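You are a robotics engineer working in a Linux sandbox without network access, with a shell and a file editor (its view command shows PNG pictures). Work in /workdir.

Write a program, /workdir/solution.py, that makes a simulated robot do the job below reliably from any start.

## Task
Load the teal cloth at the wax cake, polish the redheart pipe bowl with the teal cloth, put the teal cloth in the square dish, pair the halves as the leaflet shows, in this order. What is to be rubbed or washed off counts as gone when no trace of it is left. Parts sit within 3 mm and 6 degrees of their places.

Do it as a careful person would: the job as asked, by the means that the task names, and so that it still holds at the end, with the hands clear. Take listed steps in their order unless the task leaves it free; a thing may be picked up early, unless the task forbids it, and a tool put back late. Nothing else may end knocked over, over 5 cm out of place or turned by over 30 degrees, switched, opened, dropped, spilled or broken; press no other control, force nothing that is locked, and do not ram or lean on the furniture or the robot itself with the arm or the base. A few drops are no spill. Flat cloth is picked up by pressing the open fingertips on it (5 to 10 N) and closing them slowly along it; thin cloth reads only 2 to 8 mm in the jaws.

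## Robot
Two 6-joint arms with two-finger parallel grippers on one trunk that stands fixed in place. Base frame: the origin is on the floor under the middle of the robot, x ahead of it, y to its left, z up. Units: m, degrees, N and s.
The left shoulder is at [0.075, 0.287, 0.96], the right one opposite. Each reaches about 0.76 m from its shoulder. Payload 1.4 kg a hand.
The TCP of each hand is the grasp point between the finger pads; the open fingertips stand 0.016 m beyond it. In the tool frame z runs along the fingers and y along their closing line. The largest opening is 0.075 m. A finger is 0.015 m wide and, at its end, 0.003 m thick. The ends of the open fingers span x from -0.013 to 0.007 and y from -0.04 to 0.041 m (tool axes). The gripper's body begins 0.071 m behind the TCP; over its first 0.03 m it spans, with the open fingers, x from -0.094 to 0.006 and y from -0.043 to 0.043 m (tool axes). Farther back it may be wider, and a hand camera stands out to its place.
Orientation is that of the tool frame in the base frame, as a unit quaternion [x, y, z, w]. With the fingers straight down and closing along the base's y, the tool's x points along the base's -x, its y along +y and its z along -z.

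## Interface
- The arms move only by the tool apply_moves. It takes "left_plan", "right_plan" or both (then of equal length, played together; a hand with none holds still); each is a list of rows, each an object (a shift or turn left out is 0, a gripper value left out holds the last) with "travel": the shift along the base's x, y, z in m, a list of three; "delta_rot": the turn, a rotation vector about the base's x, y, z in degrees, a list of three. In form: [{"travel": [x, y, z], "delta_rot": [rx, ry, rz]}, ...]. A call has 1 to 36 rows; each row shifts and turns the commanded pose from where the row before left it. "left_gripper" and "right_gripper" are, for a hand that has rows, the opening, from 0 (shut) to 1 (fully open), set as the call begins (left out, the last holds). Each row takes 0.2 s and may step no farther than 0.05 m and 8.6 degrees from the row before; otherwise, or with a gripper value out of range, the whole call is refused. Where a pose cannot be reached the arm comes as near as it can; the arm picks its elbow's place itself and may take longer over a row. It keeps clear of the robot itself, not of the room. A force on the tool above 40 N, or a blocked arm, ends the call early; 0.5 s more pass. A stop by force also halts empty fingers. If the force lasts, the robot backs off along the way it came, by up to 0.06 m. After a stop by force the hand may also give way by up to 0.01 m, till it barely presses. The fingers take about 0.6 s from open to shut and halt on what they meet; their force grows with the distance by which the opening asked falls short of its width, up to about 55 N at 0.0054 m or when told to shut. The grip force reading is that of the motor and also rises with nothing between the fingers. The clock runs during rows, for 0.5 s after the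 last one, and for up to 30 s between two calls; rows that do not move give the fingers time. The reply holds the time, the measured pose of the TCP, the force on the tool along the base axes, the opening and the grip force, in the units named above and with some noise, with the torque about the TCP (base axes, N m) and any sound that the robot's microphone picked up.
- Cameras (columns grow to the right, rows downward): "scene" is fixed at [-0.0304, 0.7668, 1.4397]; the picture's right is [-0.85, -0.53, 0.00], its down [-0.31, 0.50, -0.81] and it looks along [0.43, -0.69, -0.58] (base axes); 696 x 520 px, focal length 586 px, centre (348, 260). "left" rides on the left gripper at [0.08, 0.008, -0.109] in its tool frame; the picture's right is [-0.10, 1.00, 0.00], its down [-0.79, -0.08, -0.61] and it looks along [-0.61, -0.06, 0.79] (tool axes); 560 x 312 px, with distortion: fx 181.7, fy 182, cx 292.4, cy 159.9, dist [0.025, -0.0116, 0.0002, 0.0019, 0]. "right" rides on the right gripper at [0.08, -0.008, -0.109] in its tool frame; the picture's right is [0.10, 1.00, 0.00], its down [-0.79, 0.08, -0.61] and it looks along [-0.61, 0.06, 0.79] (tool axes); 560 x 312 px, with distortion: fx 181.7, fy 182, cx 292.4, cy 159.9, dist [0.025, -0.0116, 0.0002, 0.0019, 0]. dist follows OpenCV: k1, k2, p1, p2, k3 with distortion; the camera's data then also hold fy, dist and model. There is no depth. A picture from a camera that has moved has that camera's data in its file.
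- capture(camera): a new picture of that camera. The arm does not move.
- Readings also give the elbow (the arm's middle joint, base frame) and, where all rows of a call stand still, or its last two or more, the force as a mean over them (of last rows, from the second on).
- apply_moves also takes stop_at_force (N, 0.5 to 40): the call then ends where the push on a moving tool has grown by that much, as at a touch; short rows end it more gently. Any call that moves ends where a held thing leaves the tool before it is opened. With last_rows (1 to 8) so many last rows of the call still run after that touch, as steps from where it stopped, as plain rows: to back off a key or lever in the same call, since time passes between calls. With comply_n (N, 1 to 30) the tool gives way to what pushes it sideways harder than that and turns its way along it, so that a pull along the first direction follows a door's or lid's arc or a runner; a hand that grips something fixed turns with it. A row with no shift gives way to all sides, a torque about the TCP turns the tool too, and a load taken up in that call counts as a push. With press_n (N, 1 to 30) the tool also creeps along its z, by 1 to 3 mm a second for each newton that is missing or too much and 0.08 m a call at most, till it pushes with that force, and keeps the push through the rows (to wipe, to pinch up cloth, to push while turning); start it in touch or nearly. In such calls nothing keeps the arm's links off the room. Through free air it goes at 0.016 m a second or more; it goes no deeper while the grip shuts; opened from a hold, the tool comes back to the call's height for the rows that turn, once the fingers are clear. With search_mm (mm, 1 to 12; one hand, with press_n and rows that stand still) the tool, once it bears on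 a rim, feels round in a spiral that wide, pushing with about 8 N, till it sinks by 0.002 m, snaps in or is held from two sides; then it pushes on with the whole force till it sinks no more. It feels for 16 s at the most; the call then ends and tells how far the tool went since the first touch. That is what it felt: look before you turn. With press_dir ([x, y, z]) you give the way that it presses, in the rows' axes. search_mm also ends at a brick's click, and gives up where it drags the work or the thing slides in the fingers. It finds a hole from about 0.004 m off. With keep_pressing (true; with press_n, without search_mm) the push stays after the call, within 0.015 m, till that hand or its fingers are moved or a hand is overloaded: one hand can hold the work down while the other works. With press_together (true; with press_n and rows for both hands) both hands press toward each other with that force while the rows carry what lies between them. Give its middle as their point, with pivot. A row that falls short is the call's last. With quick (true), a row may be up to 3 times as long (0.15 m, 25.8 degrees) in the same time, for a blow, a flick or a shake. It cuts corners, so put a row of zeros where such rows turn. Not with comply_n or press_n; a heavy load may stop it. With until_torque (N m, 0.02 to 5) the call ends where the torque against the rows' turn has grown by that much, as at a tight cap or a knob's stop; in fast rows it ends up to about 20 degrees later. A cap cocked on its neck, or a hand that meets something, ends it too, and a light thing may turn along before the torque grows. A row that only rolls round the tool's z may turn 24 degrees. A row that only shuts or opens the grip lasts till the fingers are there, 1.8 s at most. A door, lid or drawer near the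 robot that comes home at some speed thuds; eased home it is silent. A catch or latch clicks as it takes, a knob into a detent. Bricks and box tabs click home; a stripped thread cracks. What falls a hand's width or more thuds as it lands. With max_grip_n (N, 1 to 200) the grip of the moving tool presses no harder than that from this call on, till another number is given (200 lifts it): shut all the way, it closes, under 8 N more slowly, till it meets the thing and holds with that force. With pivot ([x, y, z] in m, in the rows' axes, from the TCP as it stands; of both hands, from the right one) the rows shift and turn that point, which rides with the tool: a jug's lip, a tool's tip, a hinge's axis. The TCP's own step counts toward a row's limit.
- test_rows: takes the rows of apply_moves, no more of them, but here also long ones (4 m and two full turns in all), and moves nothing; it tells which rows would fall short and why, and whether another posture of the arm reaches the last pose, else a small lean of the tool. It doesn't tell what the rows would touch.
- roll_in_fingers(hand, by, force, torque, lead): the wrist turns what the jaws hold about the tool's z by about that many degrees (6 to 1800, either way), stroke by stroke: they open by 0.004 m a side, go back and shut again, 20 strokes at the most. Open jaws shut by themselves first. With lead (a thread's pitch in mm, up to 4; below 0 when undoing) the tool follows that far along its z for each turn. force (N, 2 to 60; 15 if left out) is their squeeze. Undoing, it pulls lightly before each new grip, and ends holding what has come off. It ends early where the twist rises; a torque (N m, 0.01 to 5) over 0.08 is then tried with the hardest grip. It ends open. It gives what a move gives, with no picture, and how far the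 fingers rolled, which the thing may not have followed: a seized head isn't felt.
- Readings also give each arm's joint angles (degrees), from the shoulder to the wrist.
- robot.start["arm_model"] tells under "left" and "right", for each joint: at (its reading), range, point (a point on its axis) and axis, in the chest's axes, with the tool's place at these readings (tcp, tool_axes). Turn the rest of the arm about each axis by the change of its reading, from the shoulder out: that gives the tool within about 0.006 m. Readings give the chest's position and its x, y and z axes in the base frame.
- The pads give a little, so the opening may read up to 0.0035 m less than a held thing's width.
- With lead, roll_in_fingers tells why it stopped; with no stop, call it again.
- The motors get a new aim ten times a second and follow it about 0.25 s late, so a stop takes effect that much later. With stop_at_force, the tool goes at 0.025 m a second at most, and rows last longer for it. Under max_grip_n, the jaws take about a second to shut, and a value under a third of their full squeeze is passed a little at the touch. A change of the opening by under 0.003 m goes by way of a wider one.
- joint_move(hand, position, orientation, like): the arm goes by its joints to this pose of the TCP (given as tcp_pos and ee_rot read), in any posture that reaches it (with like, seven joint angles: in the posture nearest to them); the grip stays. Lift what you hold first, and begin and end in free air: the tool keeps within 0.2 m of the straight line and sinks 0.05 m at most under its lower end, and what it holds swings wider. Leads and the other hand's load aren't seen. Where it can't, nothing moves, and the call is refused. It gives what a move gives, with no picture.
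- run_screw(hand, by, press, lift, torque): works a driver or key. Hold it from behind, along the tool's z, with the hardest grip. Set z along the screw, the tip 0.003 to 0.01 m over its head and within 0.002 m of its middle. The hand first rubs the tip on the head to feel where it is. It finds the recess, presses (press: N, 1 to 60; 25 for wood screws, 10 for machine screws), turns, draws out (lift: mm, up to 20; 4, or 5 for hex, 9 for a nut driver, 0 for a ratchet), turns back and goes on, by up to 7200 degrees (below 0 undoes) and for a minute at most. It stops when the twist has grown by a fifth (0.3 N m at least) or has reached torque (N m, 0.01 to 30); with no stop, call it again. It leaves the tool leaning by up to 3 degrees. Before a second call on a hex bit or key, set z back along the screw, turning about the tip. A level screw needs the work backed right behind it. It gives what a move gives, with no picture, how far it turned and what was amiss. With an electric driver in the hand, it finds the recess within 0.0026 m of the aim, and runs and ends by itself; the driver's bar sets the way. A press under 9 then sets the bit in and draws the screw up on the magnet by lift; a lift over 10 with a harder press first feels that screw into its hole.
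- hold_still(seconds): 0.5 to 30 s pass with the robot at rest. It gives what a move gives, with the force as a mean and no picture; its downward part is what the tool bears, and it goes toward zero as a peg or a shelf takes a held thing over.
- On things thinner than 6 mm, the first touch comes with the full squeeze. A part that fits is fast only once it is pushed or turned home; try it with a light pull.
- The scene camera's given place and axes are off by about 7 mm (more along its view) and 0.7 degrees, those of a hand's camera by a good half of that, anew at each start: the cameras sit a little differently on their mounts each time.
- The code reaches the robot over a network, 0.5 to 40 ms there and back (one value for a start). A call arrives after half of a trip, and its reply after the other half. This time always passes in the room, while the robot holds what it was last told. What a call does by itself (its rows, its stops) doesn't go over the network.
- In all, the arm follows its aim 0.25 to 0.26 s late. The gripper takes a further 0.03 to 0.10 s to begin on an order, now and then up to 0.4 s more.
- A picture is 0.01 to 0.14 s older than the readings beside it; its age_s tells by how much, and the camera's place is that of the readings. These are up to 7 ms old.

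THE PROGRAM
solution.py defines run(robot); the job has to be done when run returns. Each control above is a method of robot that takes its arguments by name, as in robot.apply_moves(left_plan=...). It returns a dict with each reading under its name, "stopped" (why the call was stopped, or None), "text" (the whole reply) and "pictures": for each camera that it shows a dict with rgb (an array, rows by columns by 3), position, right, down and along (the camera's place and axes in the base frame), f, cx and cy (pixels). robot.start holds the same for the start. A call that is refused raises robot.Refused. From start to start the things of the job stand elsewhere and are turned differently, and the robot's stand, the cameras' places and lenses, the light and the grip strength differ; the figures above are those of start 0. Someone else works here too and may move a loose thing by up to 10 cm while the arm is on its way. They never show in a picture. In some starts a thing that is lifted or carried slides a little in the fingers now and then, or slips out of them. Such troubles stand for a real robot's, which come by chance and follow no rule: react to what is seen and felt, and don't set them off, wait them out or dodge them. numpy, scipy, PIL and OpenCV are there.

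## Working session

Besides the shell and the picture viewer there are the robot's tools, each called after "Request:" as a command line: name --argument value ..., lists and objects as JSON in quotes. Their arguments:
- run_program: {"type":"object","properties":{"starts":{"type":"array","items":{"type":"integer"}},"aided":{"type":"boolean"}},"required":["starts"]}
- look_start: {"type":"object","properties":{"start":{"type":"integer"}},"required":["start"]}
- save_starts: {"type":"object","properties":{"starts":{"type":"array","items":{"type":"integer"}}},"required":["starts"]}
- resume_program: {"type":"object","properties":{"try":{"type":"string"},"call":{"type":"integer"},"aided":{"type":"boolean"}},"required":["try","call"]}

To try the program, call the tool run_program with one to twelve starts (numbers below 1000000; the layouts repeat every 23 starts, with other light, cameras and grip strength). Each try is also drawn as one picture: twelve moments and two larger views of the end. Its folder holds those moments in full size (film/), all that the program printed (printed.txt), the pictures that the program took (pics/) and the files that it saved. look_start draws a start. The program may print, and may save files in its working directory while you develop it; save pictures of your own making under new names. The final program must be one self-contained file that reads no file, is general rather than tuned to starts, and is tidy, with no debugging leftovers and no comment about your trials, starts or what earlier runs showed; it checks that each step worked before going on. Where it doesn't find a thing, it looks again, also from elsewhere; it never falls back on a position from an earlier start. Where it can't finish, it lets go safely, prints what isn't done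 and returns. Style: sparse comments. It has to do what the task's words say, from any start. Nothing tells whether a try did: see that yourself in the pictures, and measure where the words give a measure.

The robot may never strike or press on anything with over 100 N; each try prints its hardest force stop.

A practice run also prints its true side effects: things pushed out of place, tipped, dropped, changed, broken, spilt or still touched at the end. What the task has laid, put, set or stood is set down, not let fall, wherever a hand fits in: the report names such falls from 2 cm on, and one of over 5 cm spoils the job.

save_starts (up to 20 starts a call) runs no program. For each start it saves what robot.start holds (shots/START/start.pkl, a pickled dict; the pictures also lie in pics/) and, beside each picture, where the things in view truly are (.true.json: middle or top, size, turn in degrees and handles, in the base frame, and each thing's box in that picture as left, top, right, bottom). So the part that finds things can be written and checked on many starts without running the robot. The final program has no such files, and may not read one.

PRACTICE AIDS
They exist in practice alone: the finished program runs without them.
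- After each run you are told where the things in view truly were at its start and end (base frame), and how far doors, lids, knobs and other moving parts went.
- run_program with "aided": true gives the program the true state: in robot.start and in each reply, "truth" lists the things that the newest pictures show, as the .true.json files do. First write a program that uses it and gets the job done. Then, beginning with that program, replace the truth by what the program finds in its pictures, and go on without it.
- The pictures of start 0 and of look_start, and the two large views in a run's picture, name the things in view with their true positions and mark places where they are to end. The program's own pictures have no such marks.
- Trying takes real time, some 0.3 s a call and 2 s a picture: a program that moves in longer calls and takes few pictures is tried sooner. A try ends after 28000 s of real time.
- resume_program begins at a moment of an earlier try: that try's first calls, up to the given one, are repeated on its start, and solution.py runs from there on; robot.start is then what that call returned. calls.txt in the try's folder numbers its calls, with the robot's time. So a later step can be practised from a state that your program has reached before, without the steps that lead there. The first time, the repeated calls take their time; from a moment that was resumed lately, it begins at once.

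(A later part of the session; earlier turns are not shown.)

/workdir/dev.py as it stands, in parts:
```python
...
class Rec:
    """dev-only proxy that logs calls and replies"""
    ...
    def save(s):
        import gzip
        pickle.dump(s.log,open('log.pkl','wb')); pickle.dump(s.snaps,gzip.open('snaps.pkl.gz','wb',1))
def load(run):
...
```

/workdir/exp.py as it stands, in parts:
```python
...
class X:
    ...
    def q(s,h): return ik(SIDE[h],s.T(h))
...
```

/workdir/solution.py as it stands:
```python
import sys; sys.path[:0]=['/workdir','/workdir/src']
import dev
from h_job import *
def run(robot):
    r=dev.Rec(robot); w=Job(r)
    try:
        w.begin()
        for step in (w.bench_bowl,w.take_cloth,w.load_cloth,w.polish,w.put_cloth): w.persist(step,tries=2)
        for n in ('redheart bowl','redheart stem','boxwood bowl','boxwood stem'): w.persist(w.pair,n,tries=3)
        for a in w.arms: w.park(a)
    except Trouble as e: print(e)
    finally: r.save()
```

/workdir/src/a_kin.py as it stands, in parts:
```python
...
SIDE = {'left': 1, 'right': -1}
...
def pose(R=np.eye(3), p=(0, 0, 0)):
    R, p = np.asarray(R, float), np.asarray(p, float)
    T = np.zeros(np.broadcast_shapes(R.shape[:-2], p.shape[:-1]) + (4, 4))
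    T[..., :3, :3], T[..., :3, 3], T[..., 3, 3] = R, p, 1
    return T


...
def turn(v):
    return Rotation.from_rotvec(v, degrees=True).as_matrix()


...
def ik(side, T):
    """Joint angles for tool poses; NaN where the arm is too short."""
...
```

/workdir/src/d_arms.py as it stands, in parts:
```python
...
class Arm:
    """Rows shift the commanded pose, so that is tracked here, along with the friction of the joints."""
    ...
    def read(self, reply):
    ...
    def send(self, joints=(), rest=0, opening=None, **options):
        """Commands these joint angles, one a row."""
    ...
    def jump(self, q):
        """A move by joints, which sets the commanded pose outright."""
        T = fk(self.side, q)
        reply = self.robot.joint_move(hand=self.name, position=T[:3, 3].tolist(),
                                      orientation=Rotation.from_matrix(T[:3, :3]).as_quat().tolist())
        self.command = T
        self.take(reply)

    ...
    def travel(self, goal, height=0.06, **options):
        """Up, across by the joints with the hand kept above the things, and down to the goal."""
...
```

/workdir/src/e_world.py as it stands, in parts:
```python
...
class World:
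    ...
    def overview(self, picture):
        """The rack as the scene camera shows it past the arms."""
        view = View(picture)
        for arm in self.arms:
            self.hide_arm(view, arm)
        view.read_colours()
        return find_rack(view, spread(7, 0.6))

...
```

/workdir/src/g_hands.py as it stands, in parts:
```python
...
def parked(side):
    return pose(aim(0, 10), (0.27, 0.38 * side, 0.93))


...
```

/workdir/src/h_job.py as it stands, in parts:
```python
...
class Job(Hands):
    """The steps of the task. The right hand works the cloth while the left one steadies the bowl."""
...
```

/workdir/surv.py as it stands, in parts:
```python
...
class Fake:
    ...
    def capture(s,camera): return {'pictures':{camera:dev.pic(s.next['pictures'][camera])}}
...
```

```bash
cd /workdir && ls runs/015_start0 && cut -c1-200 runs/015_start0/trace.txt | head -150; tail -20 runs/015_start0/printed.txt
```

```text
calls.txt
film
film.png
log.pkl
pics
printed.txt
snaps.pkl.gz
solution.py
trace.txt
2 p0 t3 rack [592.9 99.9 740.0] [np.float64(0.95)]
5 p1 t6 left survey True True 0.89
7 p2 t10 left survey True True 0.85
9 p3 t14 left survey True True 0.79
11 p4 t17 left survey True True 0.87
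13 p5 t21 left survey True True 0.91
15 p6 t26 left survey True True 0.86
17 p7 t29 left survey True True 0.87
21 p8 t36 right survey True True 0.86
23 p9 t39 right survey True True 0.89
25 p10 t42 right survey True True 0.86
27 p11 t45 right survey True False 0.74
29 p12 t47 right survey True True 0.84
31 p13 t51 right survey True True 0.89
33 p14 t54 right survey True True 0.83
33 p14 t54 LEG redheart bowl right True 10.00 tilt 4.00 gap 52.00 [350.0 80.0] -90.00
37 p16 t59 reach 0.03 True 0.83 [1.3 1.8 0.4 0.6 -0.3 -0.1]
40 p17 t61 reach 0.00 True 0.89 [1.1 -1.9 0.5 -0.1 -0.3 0.2]
42 p17 t65 shut 25.70
43 p18 t65 in hand [0.2 0.2 -0.9 -0.2 -0.2 -0.3]
48 p20 t75 down [5.6 -1.5 5.5 -0.6 -0.0 0.0] 5.42 0.73
50 p21 t76 down [4.8 -2.3 2.4 -0.1 -0.4 0.1] 2.17 0.72
52 p22 t77 down [4.4 -2.2 1.9 -0.1 -0.6 0.1] 1.68 0.72
68 p26 t101 pinch 3.20 tilt 7.00 [-4.0 -1.9 8.5] [-2.2 0.2 -0.0 -0.1 0.5 -0.2]
77 p28 t123 scrub [9.3 5.2 2.8] 2.76 [-8.7 -1.6 5.8] 3.20
85 p31 t137 reach 0.03 True 0.97 [0.1 -0.6 -0.8 0.3 0.3 0.4]
87 p32 t139 reach 0.00 True 0.98 [-0.8 0.3 -0.8 0.3 0.2 1.6]
88 p32 t142 shut 25.70
89 p33 t142 red 0 0 [43.1 46.9 50.8 54.2 59.3]
96 p34 t161 scrub [10.3 8.9 6.9] 4.39 [6.0 2.9 1.1] 3.20
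98 p35 t163 red 0 1 [43.5 46.9 50.9 54.3 58.4]
103 p36 t175 scrub [9.3 10.6 6.7] 3.67 [5.8 1.6 2.8] 3.20
105 p37 t177 red 0 2 [45.1 49.1 52.9 56.6 60.8]
113 p38 t192 scrub [11.8 9.1 6.2] 3.58 [6.1 2.6 0.7] 3.20
116 p39 t196 red 1 0 [44.5 48.8 52.3 56.9 60.6]
124 p40 t213 scrub [8.6 10.5 8.6] 5.50 [4.6 3.3 0.9] 3.20
126 p41 t215 red 1 1 [45.2 49.3 53.1 57.5 62.3]
131 p42 t227 scrub [11.2 10.6 7.7] 4.61 [5.0 2.2 0.9] 3.20
133 p43 t229 red 1 2 [45.4 49.2 52.9 57.1 61.0]
138 p44 t241 scrub [13.4 10.5 8.2] 5.13 [6.4 2.5 1.4] 3.20
147 p45 t264 scrub [11.8 8.5 5.0] 5.04 [-3.0 0.8 0.4] 3.20
150 p47 t266 red 2 0 [46.9 50.9 54.7 58.5 63.2]
159 p48 t286 scrub [16.6 11.0 8.6] 5.35 [6.8 2.8 2.3] 3.20
161 p49 t288 red 2 1 [47.2 52.0 56.0 59.9 64.5]
166 p50 t300 scrub [13.5 10.0 9.8] 6.83 [5.9 2.4 3.2] 3.20
168 p51 t302 red 2 2 [47.6 51.9 55.6 59.0 64.3]
173 p52 t314 scrub [10.7 9.3 8.9] 6.11 [5.5 2.5 3.1] 3.20
178 p53 t324 red [46.5 51.4 54.9 58.7 63.4]
191 p56 t347 cloth in dish [5.3 1.5 3.0]
191 p56 t347 LEG redheart bowl left True 12.69 tilt 42.00 gap 52.00 [593.5 -23.9] 0.25
196 p58 t359 reach 0.03 True 0.89 [-0.9 1.6 -0.6 0.1 0.4 0.6]
199 p59 t362 reach 0.00 True 0.96 [1.8 -0.1 0.7 -0.1 -0.2 0.6]
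201 p59 t366 shut 25.70
202 p60 t366 in hand [1.3 0.1 -1.1 0.9 0.6 0.2]
207 p62 t375 over 14.00 [0.9 -0.6 2.8 -0.3 -0.1 0.3] 0.85
209 p63 t376 over 8.00 [-3.9 -2.5 -1.5 -0.1 0.6 -0.2] 0.94
212 p64 t379 over 8.00 [0.9 -4.5 -0.3 -0.2 -0.5 -0.2] 0.81
215 p65 t381 over 8.00 [-1.5 3.7 -2.5 0.5 0.8 -0.0] 0.87
218 p65 t384 slid [5.2 -0.1 -0.6 0.2 8.6 -0.2] 0.86
218 p66 t384 over 8.00 [-4.7 2.3 -4.8 -0.4 9.2 0.3] 0.86
223 p68 t388 sunk [-3.8 6.1 4.1 1.5 1.3 -0.5] [-5.0 2.3 6.5]
225 p69 t390 sunk [-2.6 5.8 4.1 1.5 1.1 -0.3] [-7.9 4.6 6.3]
227 p70 t392 over 8.00 [-2.7 5.4 -3.8 1.2 0.8 0.2] 0.72
230 p71 t394 over 8.00 [-2.2 4.0 -3.5 1.3 0.3 0.2] 0.65
233 p72 t396 over 8.00 [-3.3 0.6 -3.0 0.8 -0.1 -0.1] 0.83
236 p73 t398 over 8.00 [-3.5 0.8 -2.8 1.0 -0.2 -0.2] 0.81
241 p75 t402 sunk [-1.4 0.2 3.1 0.7 -0.3 0.1] [-4.5 1.1 4.6]
243 p76 t404 sunk [-1.9 0.2 -0.9 0.6 -0.3 0.0] [-5.6 2.6 5.3]
246 p77 t408 DONE redheart bowl [-0.6 0.0 -0.1 -0.3 -0.4 -0.3] 0.74 TRUE [-1.0, -124.0, 27.0] 0.0 0
246 p77 t408 LEG redheart stem right True 10.00 tilt 50.00 gap 52.00 [593.4 -23.7] 0.17
252 p79 t422 reach 0.03 True 0.94 [0.8 0.4 -0.8 0.0 -0.0 -1.1]
254 p80 t424 reach 0.00 True 0.81 [-3.0 1.0 -1.5 0.1 0.5 4.2]
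257 p80 t430 shut 25.00
258 p81 t430 in hand [-1.5 -0.7 0.3 0.9 -0.3 1.0]
263 p83 t439 over 11.00 [2.3 -1.3 5.2 0.4 -0.2 0.1] 0.78
266 p84 t442 over 11.00 [-2.0 -1.5 -6.0 -0.2 1.1 -0.3] 0.79
269 p85 t445 over 11.00 [0.3 -0.3 -3.8 -0.3 0.2 -0.0] 0.78
271 p86 t446 over 4.00 [-0.9 -0.8 2.8 -0.2 0.3 0.3] 0.72
274 p87 t448 over 4.00 [-0.5 0.5 0.5 -0.1 0.2 0.1] 0.77
277 p88 t450 over 4.00 [-0.3 1.0 0.2 0.3 0.5 0.1] 0.77
279 p89 t451 over 4.00 [-0.2 0.9 0.0 0.2 0.5 0.3] 0.79
284 p91 t454 sunk [-1.1 -2.0 1.7 -0.4 0.4 -0.3] 1.47 [-9.6 -5.0 3.1]
286 p92 t456 sunk [-1.1 -2.1 1.4 -0.4 1.0 -0.2] 0.90 [-10.1 -5.5 2.4]
289 p93 t459 DONE redheart stem [0.7 -2.1 0.0 -1.0 -0.2 -0.8] 0.84 TRUE [0.0, -126.0, 43.0] 0.0 0
289 p93 t459 LEG boxwood bowl left True 11.78 tilt 42.00 gap 52.00 [592.4 223.7] 0.25
294 p95 t469 reach 0.03 True 0.91 [-3.3 -2.2 0.9 -0.6 0.4 0.2]
297 p96 t472 reach 0.00 True 0.94 [-0.5 -0.4 1.9 -0.2 0.4 0.6]
302 p96 t479 shut 25.70
303 p97 t479 in hand [-0.9 0.7 -1.4 -0.5 1.0 0.1]
308 p99 t488 over 14.00 [-2.1 -0.3 1.7 0.1 0.5 0.2] 0.87
310 p100 t488 over 14.00 [-1.1 -1.7 1.8 0.0 0.2 -0.1] 0.88
313 p101 t490 over 14.00 [-0.9 -1.5 2.2 -0.1 0.2 -0.3] 0.87
315 p102 t491 over 14.00 [-0.5 0.1 2.4 -0.0 0.1 0.1] 0.86
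317 p103 t492 over 8.00 [-2.5 1.0 -1.9 -0.0 0.6 0.1] 0.76
320 p104 t494 over 8.00 [-2.0 1.0 -2.1 -0.0 0.4 0.3] 0.82
323 p105 t496 over 8.00 [-1.9 1.0 -2.3 0.1 0.5 0.2] 0.84
326 p106 t498 over 8.00 [-1.9 1.0 -2.3 0.2 0.5 0.1] 0.83
331 p108 t502 sunk [-0.5 0.8 4.9 -0.0 0.2 -0.0] [-9.6 0.4 7.5]
333 p109 t504 sunk [-0.8 0.2 4.6 -0.1 0.2 0.2] [-12.0 -0.2 7.3]
335 p109 t505 slid [4.7 -0.0 -0.6 -0.1 13.3 -0.1] 0.80
335 p110 t505 over 8.00 [-5.2 -0.2 -10.4 -0.1 13.9 -0.2] 0.80
338 p110 t507 slid [-4.3 0.1 0.6 0.1 -12.2 0.6] 0.80
338 p111 t507 over 8.00 [1.6 7.0 3.6 1.0 -10.9 -0.2] 0.80
341 p112 t509 over 8.00 [-2.7 -1.6 -2.3 0.2 0.5 0.3] 0.90
344 p113 t511 over 8.00 [-0.8 -1.6 -2.8 0.5 0.5 -0.1] 0.89
349 p115 t515 sunk [-0.4 -5.6 5.3 -0.9 0.6 -1.4] [-10.0 0.2 7.1]
351 p116 t517 sunk [-0.8 -5.5 5.0 -1.0 0.7 -1.3] [-11.9 0.5 8.5]
353 p117 t518 over 8.00 [-0.9 -4.4 -2.7 -0.8 0.3 -0.9] 0.90
356 p117 t520 slid [7.0 0.1 -0.4 -0.2 14.1 0.2] 0.81
356 p118 t520 over 8.00 [-7.2 1.3 -5.6 0.3 14.3 -0.1] 0.81
359 p119 t523 over 8.00 [-2.8 2.7 -2.7 0.4 2.2 0.2] 0.79
362 p120 t524 over 8.00 [-2.4 2.4 -1.2 0.8 1.3 0.1] 0.82
367 p122 t528 sunk [-3.6 1.8 7.6 0.7 0.4 -0.2] [-2.5 2.7 18.4]
369 p123 t529 sunk [-3.5 1.8 7.6 0.6 0.3 -0.2] [-1.6 1.6 18.5]
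371 p124 t530 over 8.00 [-2.7 1.6 -0.7 0.8 0.6 -0.2] 0.81
374 p125 t532 over 8.00 [-1.2 1.3 -1.7 0.6 1.5 -0.2] 0.82
377 p125 t534 slid [3.2 -0.0 0.3 -0.0 9.8 -0.2] 0.80
377 p126 t534 over 8.00 [-2.6 1.2 -2.2 -0.1 10.6 -0.2] 0.80
378 p126 t535 TROUBLE the left arm was stopped: stopped in row 2 (left hand): the force on the tool passed its limit at 40 N (the readings are from after the stop); the commanded pose is now the measu
381 p126 t542 TROUBLE the left arm fell short of its path
384 p126 t545 TROUBLE the left arm fell short of its path
the left arm fell short of its path
```

```bash
cd /workdir && ls -l --time-style=full-iso runs/015_start0 solution.py src/*.py | cut -c24-; ls -l --time-style=full-iso runs/015_start0/pics | sed -n '2p;20p;100p;200p;$p' | cut -c24-; for r in runs/01[1-4]*; do ls -l --time-style=full-iso $r/solution.py $r/log.pkl | cut -c24-; done; head -30 runs/015_start0/calls.txt | cut -c1-200
```

```text
t   466 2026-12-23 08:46:27.242170116 +0000 solution.py
t  4695 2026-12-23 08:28:20.759363308 +0000 src/a_kin.py
t  7702 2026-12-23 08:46:27.142375155 +0000 src/b_shapes.py
t 11846 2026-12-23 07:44:14.743161803 +0000 src/c_view.py
t 10988 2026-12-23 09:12:42.587260314 +0000 src/d_arms.py
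t 22026 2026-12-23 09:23:47.409351818 +0000 src/e_world.py
t  7283 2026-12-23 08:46:27.144861834 +0000 src/f_plan.py
t 12499 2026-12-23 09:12:42.588537484 +0000 src/g_hands.py
t  7744 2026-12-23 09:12:42.588688424 +0000 src/h_job.py
t  1351 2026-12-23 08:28:20.762130406 +0000 src/hooks.py



t    8521 1970-01-01 00:00:00.000000000 +0000 calls.txt
t    4096 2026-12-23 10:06:16.377531585 +0000 film
t 1420997 1970-01-01 00:00:00.000000000 +0000 film.png
t 1662159 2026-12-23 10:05:42.857530360 +0000 log.pkl
t   12288 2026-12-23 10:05:26.812174541 +0000 pics
t      36 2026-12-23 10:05:42.797530358 +0000 printed.txt
t  262413 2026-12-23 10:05:42.921530362 +0000 snaps.pkl.gz
t     466 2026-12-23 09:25:40.871917785 +0000 solution.py
t    6841 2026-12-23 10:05:42.797530358 +0000 trace.txt
t    276 1970-01-01 00:00:00.000000000 +0000 000_left.json
t    274 1970-01-01 00:00:00.000000000 +0000 018_left.json
t    276 1970-01-01 00:00:00.000000000 +0000 173_right.json
t    276 1970-01-01 00:00:00.000000000 +0000 336_left.json
t 208072 1970-01-01 00:00:00.000000000 +0000 421_left.png
t 159766 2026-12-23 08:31:05.034136410 +0000 runs/011_start0/log.pkl
t    364 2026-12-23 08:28:56.492592748 +0000 runs/011_start0/solution.py
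t 305010 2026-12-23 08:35:28.814146051 +0000 runs/012_start0/log.pkl
t    364 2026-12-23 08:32:31.581336918 +0000 runs/012_start0/solution.py
t 321992 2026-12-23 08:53:05.770184681 +0000 runs/013_start0/log.pkl
t    466 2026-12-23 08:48:26.742709586 +0000 runs/013_start0/solution.py
t 367164 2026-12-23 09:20:58.947764939 +0000 runs/014_start0/log.pkl
t    466 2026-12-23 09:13:15.020941501 +0000 runs/014_start0/solution.py
1 2.0 s joint_move
2 3.0 s joint_move
3 6.1 s apply_moves
4 6.1 s capture
5 6.2 s capture
6 10.1 s apply_moves
7 10.2 s capture
8 13.7 s apply_moves
9 13.7 s capture
10 17.2 s apply_moves
11 17.3 s capture
12 21.1 s apply_moves
13 21.1 s capture
14 25.8 s apply_moves
15 25.8 s capture
16 28.8 s apply_moves
17 28.8 s capture
18 33.2 s apply_moves
19 36.4 s apply_moves
20 36.4 s capture
21 36.5 s capture
22 39.3 s apply_moves
23 39.3 s capture
24 42.1 s apply_moves
25 42.1 s capture
26 44.6 s apply_moves
27 44.6 s capture
28 47.4 s apply_moves
29 47.4 s capture
30 51.4 s apply_moves
```

```bash
cd /workdir && cat surv.py vis.py exp.py t2.py truth.py
```

```text
from vis import *
import time
class Fake:
    def __init__(s,log):
        s.start=dict(log[0][2]); s.start['pictures']={c:dev.pic(p) for c,p in s.start['pictures'].items()}
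    def capture(s,camera): return {'pictures':{camera:dev.pic(s.next['pictures'][camera])}}
def report(w,T):
    c=np.array(T['teal cloth']['centre']); A=on_table(c[0]+.130,c[1]+.108)@inv(w.rack.T); o=[]
    for n in PARTS+['wax','dish']:
        if n not in w.things: o.append(n[:3]+n.split()[-1][0]+' MISSING'); continue
        b=w.things[n]; e=between(tpose(T[tname(n)]),A@b.T); y=e[5] if ' ' in n else wrap(2*e[5])/2
        o.append(f"{n[:3]+n.split()[-1][0].upper()} {norm(e[:2])*1e3:.0f}/{y:.0f}/{b.trust:.2f}")
    k=w.things.get('cloth')
    if k: o.append(f"cloth {norm((A@k.T)[:2,3]-c[:2])*1e3:.0f} {wrap(2*yaw_of(A@k.T))/2:.0f} {k.trust:.2f}")
    return ' '.join(o)
def go_(run,verbose=False):
    log=dev.load(run); s=int(run.split('start')[1]); T,_=TR.load(s); f=Fake(log); w=World(f); v=View(f.start['pictures']['scene']); v.read_colours(); w.rack=find_rack(v,spread(7,.6)).moved(cov=spread(.01,.01)); ims=[]; done=set(); st=''; t=time.time()
    for n,k,r in log[1:]:
        if n!='capture':
            for a in w.arms: a.read(r)
            continue
        a=w.arms[k['camera']=='right']; f.next=r
        if a.name not in done:
            ok=w.find_mount(a); done.add(a.name); st+=' M' if ok else ' nomount'
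        v=w.look(a); st+=('R' if v.rack else 's' if v.sure else '?')+f'{v.score*100:.0f}'
        ims.append(draw(v,w.bodies(),1,blockers=w.bodies()))
    print(s,st,f'{time.time()-t:.0f}s',report(w,T)); 
    if verbose: print(w.calibration.x[[0,1,2,3,4,5,6,7,8,15,16,17,18,19,20]])
    return w,ims
if __name__=='__main__':
    for s in sys.argv[1:]:
        w,ims=go_('009_start'+s,len(sys.argv)==2)
    save(ims[:7]+ims[8:13],3)
from exp import *
import json,cv2,glob,mos,truth as TR
def V(f):
    f=f[:-4] if f.endswith('.png') else f
    j=json.load(open(f+'.json')); j['rgb']=cv2.imread(f+'.png')[...,::-1]; v=View(j); v.file=f; return v
def tpose(t):
    c=t['centre']; return on_table(c[0],c[1],t['yaw'])@shift(.0014*('stem' in t['name']))
def draw(v,bodies,scale=3,crop=None,blockers=(),rot=True,gamma=.8,lumps=False,mask=True):
    im=(255*(v.rgb[...,::-1]/255)**gamma).astype(np.uint8)
    if mask: im[v.hidden]=im[v.hidden]*.7+np.array([70,20,0])
    im=cv2.resize(im,None,fx=scale,fy=scale,interpolation=cv2.INTER_CUBIC)
    pt=lambda p: tuple(np.rint(((p+.5)*scale-.5)*8).astype(int).tolist())
    for b in bodies:
        X,uv,n,e=edge_points(v,b,blockers)
        for p in uv: cv2.circle(im,pt(p),5,(0,255,0) if b.support>.6 else (0,0,255),-1,cv2.LINE_AA,3)
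        if lumps:
            for s in b.shape.lumps:
                for p in v.project(apply(b.T,s.points)): cv2.circle(im,pt(p),6,(255,255,0),-1,cv2.LINE_AA,3)
    if crop is not None:
        c=(np.array(crop)*scale).astype(int).clip(0); im=im[c[1]:c[3],c[0]:c[2]]
    return np.ascontiguousarray(im[::-1,::-1]) if rot else im
def save(ims,cols): mos.mosaic(ims,'v/a.jpg',cols,1)
def tname(n): return {'wax':'wax cake','dish':'square dish'}.get(n,n.replace(' ',' pipe '))
import sys; sys.path[:0]=['/workdir','/workdir/src']
from a_kin import *
import dev
np.set_printoptions(precision=2,suppress=True,linewidth=200)
class X:
    def __init__(s,robot):
        s.r=dev.Rec(robot); s.last=robot.start
        s.cmd={h:s.T(h) for h in SIDE}
    def T(s,h): return pose(Rotation.from_quat(s.last[h+'_ee_rot']).as_matrix(),s.last[h+'_tcp_pos'])
    def q(s,h): return ik(SIDE[h],s.T(h))
    def play(s,paths,still=0,**kw):
        n=max(len(p) for p in paths.values())
        rows={}
        for h,p in paths.items():
            rs=[]
            for T in p:
                rs.append({'travel':(T[:3,3]-s.cmd[h][:3,3]).tolist(),'delta_rot':rotvec(T[:3,:3]@s.cmd[h][:3,:3].T).tolist()}); s.cmd[h]=T
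            rows[h+'_plan']=rs+[{}]*(n+still-len(rs))
        for i in range(0,n+still,36):
            s.last=s.r.apply_moves(**{k:v[i:i+36] for k,v in rows.items()},**kw)
        return s.last
    def go(s,step=.035,still=0,**kw):
        paths={}
        for h in SIDE:
            if h in kw:
                T=kw.pop(h); A=s.cmd[h]
                n=int(max(1,np.ceil(norm(T[:3,3]-A[:3,3])/step),np.ceil(norm(rotvec(T@inv(A)))/8)))
                paths[h]=blend(A,T,np.arange(1,n+1)/n)
        return s.play(paths,still,**kw)
    def cap(s,*hs):
        for h in hs: s.r.capture(camera=h)
    def true(s,n): return np.array(s.r.truth[n]['centre']), s.r.truth[n].get('yaw')
def P(x,y,z,az,ti): return pose(aim(az,ti),(x,y,z))
def short(r,h): return f"t {r['t']} {h[0]} p {r[h+'_tcp_pos']} F {r[h+'_contact_force']} gap {r[h+'_finger_gap']} g {r[h+'_finger_force']} {r['stopped'] or ''} "+' | '.join(l for l in r['text'].split('\n') if not l.split(':')[0].endswith(('pos','rot','force','torque','gap','elbow','position','axes','angles','z of')) and not l.startswith('t:'))
def jm(x,h,T):
    x.last=x.r.joint_move(hand=h,position=T[:3,3].tolist(),orientation=Rotation.from_matrix(T[:3,:3]).as_quat().tolist()); x.cmd[h]=T
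    print('jm',short(x.last,h),'lag',ik(SIDE[h],T)-x.q(h))
from e_world import *
def mk(robot):
    r=dev.Rec(robot); L,R=Arm(r,'left'),Arm(r,'right')
    def true(n): return np.array(r.truth[n]['centre']), r.truth[n].get('yaw')
    def cap(*hs):
        for h in hs: r.capture(camera=h)
    return r,L,R,true,cap
def go(a,T,step=.035,**k):
    p=a.line(T,step); assert joint_room(p).min()>-1,p
    a.follow(p,**k); print(short(a.reply,a.name),'err',a.between(T,a.T)*[1000,1000,1000,1,1,1],'qerr',a.q-p[-1])
def raw(a,T,step=.015,**k):
    p=a.line(T,step,a.command); assert joint_room(p).min()>-1,p
    a.send(p,**k); print(short(a.reply,a.name),'raw cmd',T[:3,3])
def pinch(R,c,cap):
    go(R,P(c[0],c[1],.82,4,12),opening=.045); go(R,P(c[0],c[1],.765,4,12),.02)
    raw(R,shift(z=-.022)@R.command,.01)
    R.send(rest=10,opening=0,max_grip_n=7); R.send(rest=3,opening=0,max_grip_n=200); print(short(R.reply,'right'))
    go(R,P(c[0],c[1],.85,4,12),.02)
def cmd_at(run,call):
    log=dev.load(run); rd=lambda r,h: pose(Rotation.from_quat(r[h+'_ee_rot']).as_matrix(),r[h+'_tcp_pos'])
    c={h:rd(log[0][2],h) for h in SIDE}
    for n,kw,r in log[1:call+1]:
        if 'refused' in r: continue
        if n=='joint_move': c[kw['hand']]=pose(Rotation.from_quat(kw['orientation']).as_matrix(),kw['position'])
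        if n=='apply_moves':
            for h in SIDE:
                if h+'_plan' not in kw: continue
                for x in kw[h+'_plan']: c[h]=pose(turn(x.get('delta_rot',[0,0,0]))@c[h][:3,:3],c[h][:3,3]+x.get('travel',[0,0,0]))
                if r['stopped']: c[h]=rd(r,h)
    return c
from surv import *
from f_plan import *
import time
def fake_world(s):
    T,st=TR.load(s); f=type('F',(),{'start':st})(); w=World(f); c=np.array(T['teal cloth']['centre'])
    w.rack=Body(SHAPES['rack'],on_table(c[0]+.13,c[1]+.108),material='wood')
    for n in PARTS+['wax','dish']: w.things[n]=Body(SHAPES[n.split()[-1]],tpose(T[tname(n)]))
    P=w.CELLS; w.bare[:]=(P[:,0]>.19)&(P[:,1]>w.rack.T[1,3]-.46)
    if 'bush board' in T: pass
    return w,T
if __name__=='__main__':
  for s in map(int,sys.argv[1:]):
    w,T=fake_world(s); o=[]; t=time.time()
    for n in PARTS:
        wood,kind=n.split(); home=w.rack.T@POCKETS[wood]@(SEAT if kind=='stem' else np.eye(4)); txt=n[:3]+kind[0].upper()
        for leg in range(5):
            p=Planner(w,[n,wood+' bowl'] if kind=='stem' else [n]); r=p.route_home(kind,w.things[n].T,home)
            if not np.isfinite(r.cost): txt+=' NONE'; break
            arm,g,to,last,total=r; G=g.T
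            if leg==0: txt+=f'[{total:.0f}]'
            txt+=f" {arm.name[0]}{'E' if g.width>.04 else '+' if G[0,0]<0 else '-'}{np.degrees(np.arcsin(G[2,0]*-1)):.0f}{'S' if .03<g.width<.04 else ''}{'n' if g.gap<.05 else ''}"; w.things[n].T=to
            if last: break
        w.things[n].T=home; o+=[txt] if 'NONE' in txt or float(txt.split('[')[1].split(']')[0])>23 or 'E' in txt or 'n' in txt else []
    print(s,f'{time.time()-t:.0f}s',' | '.join(o))
import json, pickle, numpy as np
def load(s):
    T={}
    for c in ['scene','left','right']:
        for t in json.load(open(f'shots/{s}/pics/000_{c}.true.json'))['things']:
            if 'centre' in t: T[t['name']]=t
            elif t['name'] not in T: T[t['name']]=dict(t,centre=t['top'])
    return T, pickle.load(open(f'shots/{s}/start.pkl','rb'))
```

```bash
cd /workdir && cat > lagd.py <<'E'
from exp import *
from d_arms import Arm, Calibration
def series(run):
    log=dev.load(run); rd=lambda r,h: pose(Rotation.from_quat(r[h+'_ee_rot']).as_matrix(),r[h+'_tcp_pos'])
    c={h:rd(log[0][2],h) for h in SIDE}; out=[]
    A={}
    for h in SIDE:
        a=Arm.__new__(Arm); a.name,a.side=h,SIDE[h]; a.read(log[0][2]); A[h]=a
    for i,(n,kw,r) in enumerate(log[1:],1):
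        if 'refused' in r or n=='capture': 
            if n=='capture' and out:
                for h in SIDE:
                    A[h].read(r)
                    for o in out[::-1]:
                        if o['h']==h: o['later']=A[h].q.copy(); break
            continue
        for h in SIDE:
            q0=A[h].q.copy(); c0=ik(SIDE[h],c[h]); A[h].read(r); path=[]
            if n=='joint_move' and kw['hand']==h: c[h]=pose(Rotation.from_quat(kw['orientation']).as_matrix(),kw['position']); path=[ik(SIDE[h],c[h])]
            if n=='apply_moves' and h+'_plan' in kw:
                for x in kw[h+'_plan']:
                    c[h]=pose(turn(x.get('delta_rot',[0,0,0]))@c[h][:3,:3],c[h][:3,3]+x.get('travel',[0,0,0])); path.append(ik(SIDE[h],c[h]))
            if r['stopped']: c[h]=rd(r,h)
            if path: out.append(dict(i=i,h=h,q0=q0,c0=c0,q=A[h].q.copy(),c=ik(SIDE[h],c[h]),path=np.array(path),t=r['t'],F=r[h+'_contact_force'],gap=r[h+'_finger_gap'],later=A[h].q.copy()))
    return out
if __name__=='__main__':
    for o in series(sys.argv[1]):
        if int(sys.argv[2])<=o['i']<=int(sys.argv[3]):
            f=lambda v:' '.join(f'{x:6.2f}' for x in v)
            print(o['i'],o['h'][0],len(o['path']),'dc',f(o['c']-o['c0']),'| dq',f(o['q']-o['q0']),'| lag',f(o['c']-o['q']),'| creep',f'{np.abs(o["later"]-o["q"]).max():.2f}')
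E
python3 lagd.py 015 203 216; python3 lagd.py 015 259 280;  python3 lagd.py 015 304 330
```

```text
Traceback (most recent call last):
  File "/workdir/lagd.py", line 27, in <module>
    for o in series(sys.argv[1]):
             ~~~~~~^^^^^^^^^^^^^
  File "/workdir/lagd.py", line 13, in series
    A[h].read(r)
    ~~~~~~~~~^^^
  File "/workdir/src/d_arms.py", line 74, in read
    self.gap = reply[self.name + '_finger_gap']
               ~~~~~^^^^^^^^^^^^^^^^^^^^^^^^^^^
KeyError: 'left_finger_gap'
Traceback (most recent call last):
  File "/workdir/lagd.py", line 27, in <module>
    for o in series(sys.argv[1]):
             ~~~~~~^^^^^^^^^^^^^
  File "/workdir/lagd.py", line 13, in series
    A[h].read(r)
    ~~~~~~~~~^^^
  File "/workdir/src/d_arms.py", line 74, in read
    self.gap = reply[self.name + '_finger_gap']
               ~~~~~^^^^^^^^^^^^^^^^^^^^^^^^^^^
KeyError: 'left_finger_gap'
Traceback (most recent call last):
  File "/workdir/lagd.py", line 27, in <module>
    for o in series(sys.argv[1]):
             ~~~~~~^^^^^^^^^^^^^
  File "/workdir/lagd.py", line 13, in series
    A[h].read(r)
    ~~~~~~~~~^^^
  File "/workdir/src/d_arms.py", line 74, in read
    self.gap = reply[self.name + '_finger_gap']
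               ~~~~~^^^^^^^^^^^^^^^^^^^^^^^^^^^
KeyError: 'left_finger_gap'
```

```bash
cd /workdir && python3 - <<'E'
import re
s=open('lagd.py').read()
a=s.index("            if n=='capture' and out:"); b=s.index("            continue\n        for h in SIDE")
s=s[:a]+s[b:]
s=s.replace(""",'| creep',f'{np.abs(o["later"]-o["q"]).max():.2f}'""","")
open('lagd.py','w').write(s)
E
python3 lagd.py 015 203 216; python3 lagd.py 015 259 280;  python3 lagd.py 015 304 330
```

```text
203 l 7 dc   0.00 -14.23  -5.72  17.82  -0.00  -0.00 | dq  -0.00 -11.44  -3.66  15.68  -0.08   0.09 | lag   0.15  -1.76  -1.31   1.17  -0.59   1.11
204 l 20 dc -12.59  45.24 -63.04   4.57  63.30  87.59 | dq -11.95  41.60 -65.39   7.50  61.59  87.72 | lag  -0.49   1.88   1.04  -1.76   1.12   0.99
206 l 7 dc  -0.03   2.56   0.99  -4.44   0.49  -2.38 | dq  -0.07   2.62   1.11  -4.60   0.61  -0.58 | lag  -0.45   1.82   0.92  -1.60   1.00  -0.81
208 l 3 dc   0.98   1.52  -3.44  -0.45  -2.29  -0.64 | dq   0.37   1.53  -0.57  -0.77  -0.72  -0.62 | lag   0.16   1.81  -1.95  -1.28  -0.58  -0.84
210 l 1 dc   0.30  -0.00   0.00  -0.63   1.86  -0.40 | dq   0.05   0.09  -0.40  -0.50   0.11  -0.40 | lag   0.41   1.71  -1.55  -1.41   1.18  -0.83
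211 l 1 dc   0.26   0.00   0.00   3.01   0.00   2.00 | dq   0.03  -0.00  -0.00   0.10  -0.01   0.11 | lag   0.65   1.71  -1.55   1.49   1.18   1.06
213 l 1 dc   0.02  -0.00   0.00   0.60   0.61  -2.14 | dq   0.36   0.03  -0.05   0.88   0.41  -0.38 | lag   0.31   1.68  -1.50   1.21   1.38  -0.70
214 l 1 dc  -0.00  -3.44   0.00   0.19  -2.71   2.16 | dq   0.19  -0.13  -0.06   0.21  -0.60   0.19 | lag   0.12  -1.62  -1.44   1.19  -0.74   1.28
216 l 1 dc  -0.92  -0.00   0.00  -3.40   2.62   0.08 | dq  -0.35  -0.04  -0.03  -0.22   0.09   0.37 | lag  -0.46  -1.58  -1.41  -2.00   1.80   0.98
259 r 7 dc  -0.00 -14.73  -1.37  13.19   0.00   0.00 | dq  -0.31 -11.41  -1.01  12.79   0.22   0.31 | lag  -0.80  -1.85  -1.30   1.35   1.05   0.69
260 r 21 dc  21.39  38.90 -74.23  57.08 -27.10 -36.04 | dq  20.25  36.01 -77.59  60.20 -24.89 -34.50 | lag   0.33   1.04   2.06  -1.77  -1.16  -0.85
262 r 5 dc  -1.61  -2.72   3.23  -3.72   2.93   3.02 | dq  -0.53  -0.12   2.90  -3.38   0.70   1.08 | lag  -0.75  -1.56   2.39  -2.11   1.07   1.09
264 r 1 dc   1.40   3.19   0.00   3.57  -2.60  -2.29 | dq   0.36   0.29   0.26   0.86  -0.21  -0.29 | lag   0.30   1.34   2.12   0.60  -1.33  -0.91
265 r 1 dc   0.04   0.00  -0.00  -3.15  -0.19   0.00 | dq   0.10   0.30   0.32  -0.47  -0.32  -0.29 | lag   0.24   1.04   1.80  -2.08  -1.19  -0.62
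267 r 1 dc   0.00  -3.02   0.00  -0.57  -0.16   2.08 | dq   0.02  -0.07   0.11  -0.51  -0.09   0.30 | lag   0.22  -1.91   1.69  -2.15  -1.26   1.16
268 r 1 dc   0.00  -0.33   0.00  -0.19  -0.03   0.00 | dq   0.01  -0.03   0.01  -0.27   0.01   0.29 | lag   0.21  -2.20   1.68  -2.07  -1.31   0.87
270 r 1 dc  -1.26   4.41  -3.85  -0.31   2.73   0.00 | dq  -0.32   0.48  -1.03   0.09   0.40   0.01 | lag  -0.73   1.72  -1.14  -2.46   1.02   0.86
272 r 1 dc   1.08   0.27  -0.00  -0.04  -2.52  -2.16 | dq   0.34   0.40  -0.39   0.10  -0.10  -0.28 | lag   0.01   1.60  -0.74  -2.61  -1.40  -1.02
273 r 1 dc  -1.11  -0.00  -0.00   0.00   2.71  -0.14 | dq  -0.32   0.08  -0.13   0.07   0.22  -0.14 | lag  -0.79   1.51  -0.62  -2.68   1.09  -1.03
275 r 1 dc  -0.08  -0.00   0.00  -0.00   0.08  -0.07 | dq  -0.02   0.01   0.02  -0.07   0.06  -0.27 | lag  -0.85   1.50  -0.64  -2.61   1.11  -0.83
276 r 1 dc  -0.04   0.00  -0.00   0.00   0.00   2.19 | dq  -0.06   0.04  -0.09   0.08   0.22   0.28 | lag  -0.84   1.46  -0.55  -2.69   0.89   1.09
278 r 1 dc   0.00   0.00   0.00   0.00  -2.63   0.12 | dq  -0.00  -0.03   0.08  -0.10  -0.19   0.12 | lag  -0.83   1.49  -0.63  -2.58  -1.56   1.09
280 r 1 dc   0.97   0.00   0.00   3.35  -0.51  -2.04 | dq   0.35  -0.05   0.13   0.21  -0.52  -0.24 | lag  -0.21   1.54  -0.76   0.56  -1.55  -0.72
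304 l 7 dc   0.00 -12.66  -5.53  15.99  -0.00   0.00 | dq  -0.05 -10.01  -3.19  13.22  -0.01   0.10 | lag  -0.08  -1.67  -1.61   1.42   0.70   0.71
305 l 18 dc -23.91  17.75 -11.62 -30.35  46.16  71.79 | dq -23.46  14.63 -14.32 -27.22  45.82  71.59 | lag  -0.52   1.45   1.09  -1.71   1.04   0.91
307 l 6 dc  -0.27   3.13   0.31  -3.60   0.88   0.78 | dq  -0.33   3.05   0.57  -3.52   0.78   0.90 | lag  -0.47   1.53   0.83  -1.79   1.14   0.79
309 l 1 dc   1.21   0.00   0.00  -0.32  -2.81  -2.12 | dq   0.33   0.08   0.11  -0.68  -0.66  -0.29 | lag   0.41   1.45   0.73  -1.43  -1.01  -1.04
311 l 1 dc   0.29   0.00  -0.00  -0.19  -0.27  -0.11 | dq   0.15   0.01   0.01  -0.09  -0.44  -0.30 | lag   0.55   1.44   0.71  -1.53  -0.83  -0.85
312 l 1 dc   0.09  -0.00   0.00  -0.07   2.15   1.84 | dq   0.15   0.02   0.00  -0.02   0.30   0.10 | lag   0.49   1.42   0.71  -1.59   1.02   0.88
314 l 1 dc   0.14   0.00  -0.00  -0.07   0.14   0.00 | dq   0.05  -0.01   0.01  -0.09   0.41   0.08 | lag   0.58   1.43   0.70  -1.56   0.75   0.81
316 l 3 dc   0.07   2.04  -3.31  -0.87  -1.70  -1.85 | dq   0.09   2.03  -1.32  -0.31  -0.22  -0.20 | lag   0.55   1.44  -1.30  -2.13  -0.73  -0.84
318 l 1 dc  -1.14   0.00  -0.00  -0.53   1.67  -0.14 | dq  -0.37   0.06  -0.08   0.02   0.23   0.03 | lag  -0.22   1.37  -1.22  -2.67   0.72  -1.01
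319 l 1 dc   0.98  -0.00   0.00  -0.07   0.00  -0.14 | dq   0.34   0.01  -0.01  -0.00   0.00  -0.02 | lag   0.43   1.36  -1.21  -2.74   0.72  -1.13
321 l 1 dc  -0.84   0.00   0.00   0.00   0.15  -0.22 | dq  -0.31   0.02   0.01   0.01  -0.00   0.01 | lag  -0.11   1.34  -1.22  -2.74   0.86  -1.37
322 l 1 dc   0.71   0.00  -0.00  -0.05   0.13  -0.22 | dq   0.31   0.01  -0.00  -0.00  -0.01  -0.12 | lag   0.29   1.34  -1.22  -2.78   1.00  -1.48
324 l 1 dc  -0.58   0.00   0.00   0.08   0.13  -0.11 | dq  -0.33  -0.00  -0.01  -0.01   0.10  -0.07 | lag   0.03   1.34  -1.21  -2.70   1.04  -1.52
325 l 1 dc   0.46   0.00  -0.00   0.01   0.05  -0.06 | dq   0.25   0.01   0.01   0.00  -0.02  -0.10 | lag   0.24   1.34  -1.22  -2.68   1.10  -1.47
327 l 1 dc  -0.37  -0.00   0.00  -0.03   0.12  -0.00 | dq  -0.18   0.08  -0.08   0.01   0.02  -0.02 | lag   0.05   1.26  -1.14  -2.72   1.20  -1.45
328 l 1 dc   0.35  -3.11   0.00   0.29  -2.06   2.39 | dq   0.18  -0.22  -0.00   0.10  -0.20   0.29 | lag   0.22  -1.63  -1.13  -2.53  -0.66   0.65
330 l 5 dc   0.00   4.20  -0.00  -0.68  -0.00  -0.00 | dq   0.01   0.33  -0.01  -0.10  -0.11   0.01 | lag   0.21   2.24  -1.12  -3.11  -0.55   0.64
```

```bash
cd /workdir && cp solution.py old/drv015.py
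cat > solution.py <<'E'
import sys; sys.path[:0]=['/workdir','/workdir/src']
import dev
from h_job import *
def run(robot):
    r=dev.Rec(robot); w=Job(r); L,R=w.arms
    try:
        rack=w.overview(robot.start['pictures']['scene'])
        for a in w.arms: a.jump(ik(a.side,parked(a.side)))
        p=rack.T[:3,3]
        L.travel(pose(aim(0,42),(min(p[0],.6)-.02,p[1]+.06,.84)),.06)
        r.capture(camera='left')
        for k in range(3): L.send(rest=1)
        r.capture(camera='left')
        way=np.array([1,-1,1,-1,1,1.])
        for sgn,n in ((1,45),(-1,55)):
            for k in range(n):
                L.send(L.q_command+sgn*way*np.array([.06,.12,.12,.1,.08,.08]))
                if k%3==2: r.capture(camera='left')
        # repeatability of run-ups
        c0=L.q_command
        for size,rows in ((1.,3),(2.,4),(.5,2)):
          for k in range(4):
            c=c0+k*.1*np.ones(6)
            back=c-np.array([1,1,1,-1,1,1])*(np.array([1,3.8,2.7,2.6,1.8,2])+size)
            mid=c-np.array([1,1,1,-1,1,1])*size
            L.send(np.vstack([back,back,np.linspace(mid,c,rows+1)])); L.send(rest=1); L.send(rest=3)
    except Trouble as e: print(e)
    finally: r.save()
E
```

```text
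(no output)
```

Request:
run_program --starts '[0,3]'

```text
start 0: the program ran to its end; ended at 131 s after 177 calls; force stops 0; side effects: none; picture: runs/016_start0/film.png
truly, at the start (base frame, m): teal cloth middle [0.455, 0.002, 0.742], its own corners [[0.408, 0.049, 0.742], [0.417, -0.05, 0.742], [0.501, -0.044, 0.742], [0.492, 0.055, 0.742]], 100% lying open; wax cake middle [0.429, -0.115, 0.755], turned 23.0 degrees; redheart pipe bowl middle [0.343, -0.306, 0.757], turned -136.0 degrees; square dish top [0.27, -0.134, 0.744], turned -99.0 degrees; boxwood pipe bowl middle [0.445, 0.311, 0.757], turned -57.0 degrees; boxwood pipe stem middle [0.55, -0.263, 0.745], turned -21.0 degrees; purpleheart pipe bowl middle [0.504, 0.418, 0.757], turned 29.0 degrees; purpleheart pipe stem middle [0.598, -0.115, 0.745], turned -29.0 degrees; holly pipe bowl middle [0.591, 0.424, 0.757], turned 133.0 degrees; holly pipe stem middle [0.523, -0.109, 0.745], turned 5.0 degrees; ebony pipe bowl middle [0.407, 0.244, 0.757], turned 2.0 degrees; ebony pipe stem middle [0.632, -0.183, 0.745], turned 20.0 degrees; redheart pipe stem middle [0.519, -0.185, 0.745], turned 17.0 degrees; square dish middle [0.27, -0.134, 0.748], turned -99.0 degrees
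truly, at the end (base frame, m): teal cloth middle [0.455, 0.002, 0.742], its own corners [[0.408, 0.049, 0.742], [0.417, -0.05, 0.742], [0.501, -0.044, 0.742], [0.492, 0.055, 0.742]], 100% lying open; wax cake middle [0.429, -0.115, 0.755], turned 23.0 degrees; redheart pipe bowl middle [0.343, -0.306, 0.757], turned -136.0 degrees; square dish top [0.27, -0.134, 0.744], turned -99.0 degrees; boxwood pipe bowl middle [0.445, 0.311, 0.757], turned -57.0 degrees; boxwood pipe stem middle [0.55, -0.263, 0.745], turned -21.0 degrees; purpleheart pipe bowl middle [0.504, 0.418, 0.757], turned 29.0 degrees; purpleheart pipe stem middle [0.598, -0.115, 0.745], turned -29.0 degrees; holly pipe bowl middle [0.591, 0.424, 0.757], turned 133.0 degrees; holly pipe stem middle [0.523, -0.109, 0.745], turned 5.0 degrees; ebony pipe bowl middle [0.407, 0.244, 0.757], turned 2.0 degrees; ebony pipe stem middle [0.632, -0.183, 0.745], turned 20.0 degrees; redheart pipe stem middle [0.519, -0.185, 0.745], turned 17.0 degrees; leaflet middle [0.746, 0.186, 0.873], turned -88.0 degrees; square dish middle [0.27, -0.134, 0.748], turned -99.0 degrees; thumb nut middle [0.567, 0.485, 0.769], turned -90.0 degrees

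start 3: the program ran to its end; ended at 130 s after 177 calls; force stops 0; side effects: none; picture: runs/016_start3/film.png
truly, at the start (base frame, m): teal cloth middle [0.455, 0.002, 0.742], its own corners [[0.408, 0.049, 0.742], [0.417, -0.05, 0.742], [0.501, -0.044, 0.742], [0.492, 0.055, 0.742]], 100% lying open; wax cake middle [0.36, -0.096, 0.755], turned -39.0 degrees; redheart pipe bowl middle [0.565, -0.293, 0.757], turned 61.0 degrees; square dish top [0.242, -0.234, 0.744], turned -108.0 degrees; boxwood pipe bowl middle [0.476, 0.182, 0.757], turned 43.0 degrees; boxwood pipe stem middle [0.421, -0.231, 0.745], turned 8.0 degrees; purpleheart pipe bowl middle [0.33, 0.284, 0.757], turned 176.0 degrees; purpleheart pipe stem middle [0.58, -0.125, 0.745], turned -4.0 degrees; holly pipe bowl middle [0.507, 0.393, 0.757], turned -114.0 degrees; holly pipe stem middle [0.445, -0.141, 0.745], turned 0.0 degrees; ebony pipe bowl middle [0.431, 0.267, 0.757], turned 46.0 degrees; ebony pipe stem middle [0.681, -0.127, 0.745], turned 26.0 degrees; redheart pipe stem middle [0.565, -0.212, 0.745], turned -21.0 degrees; square dish middle [0.242, -0.234, 0.748], turned -108.0 degrees; small drill bush middle [0.425, 0.489, 0.758], turned -90.0 degrees; small drill bush middle [0.465, 0.489, 0.758], turned -90.0 degrees
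truly, at the end (base frame, m): teal cloth middle [0.455, 0.002, 0.742], its own corners [[0.408, 0.049, 0.742], [0.417, -0.05, 0.742], [0.501, -0.044, 0.742], [0.492, 0.055, 0.742]], 100% lying open; wax cake middle [0.36, -0.096, 0.755], turned -39.0 degrees; redheart pipe bowl middle [0.565, -0.293, 0.757], turned 61.0 degrees; square dish top [0.242, -0.234, 0.744], turned -108.0 degrees; boxwood pipe bowl middle [0.476, 0.182, 0.757], turned 43.0 degrees; boxwood pipe stem middle [0.421, -0.231, 0.745], turned 8.0 degrees; purpleheart pipe bowl middle [0.33, 0.284, 0.757], turned 176.0 degrees; purpleheart pipe stem middle [0.58, -0.125, 0.745], turned -4.0 degrees; holly pipe bowl middle [0.507, 0.393, 0.757], turned -114.0 degrees; holly pipe stem middle [0.445, -0.141, 0.745], turned 0.0 degrees; ebony pipe bowl middle [0.431, 0.267, 0.757], turned 46.0 degrees; ebony pipe stem middle [0.681, -0.127, 0.745], turned 26.0 degrees; redheart pipe stem middle [0.565, -0.212, 0.745], turned -21.0 degrees; leaflet middle [0.788, 0.161, 0.873], turned -102.0 degrees; square dish middle [0.242, -0.234, 0.748], turned -108.0 degrees; thumb nut middle [0.567, 0.485, 0.769], turned -90.0 degrees
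```

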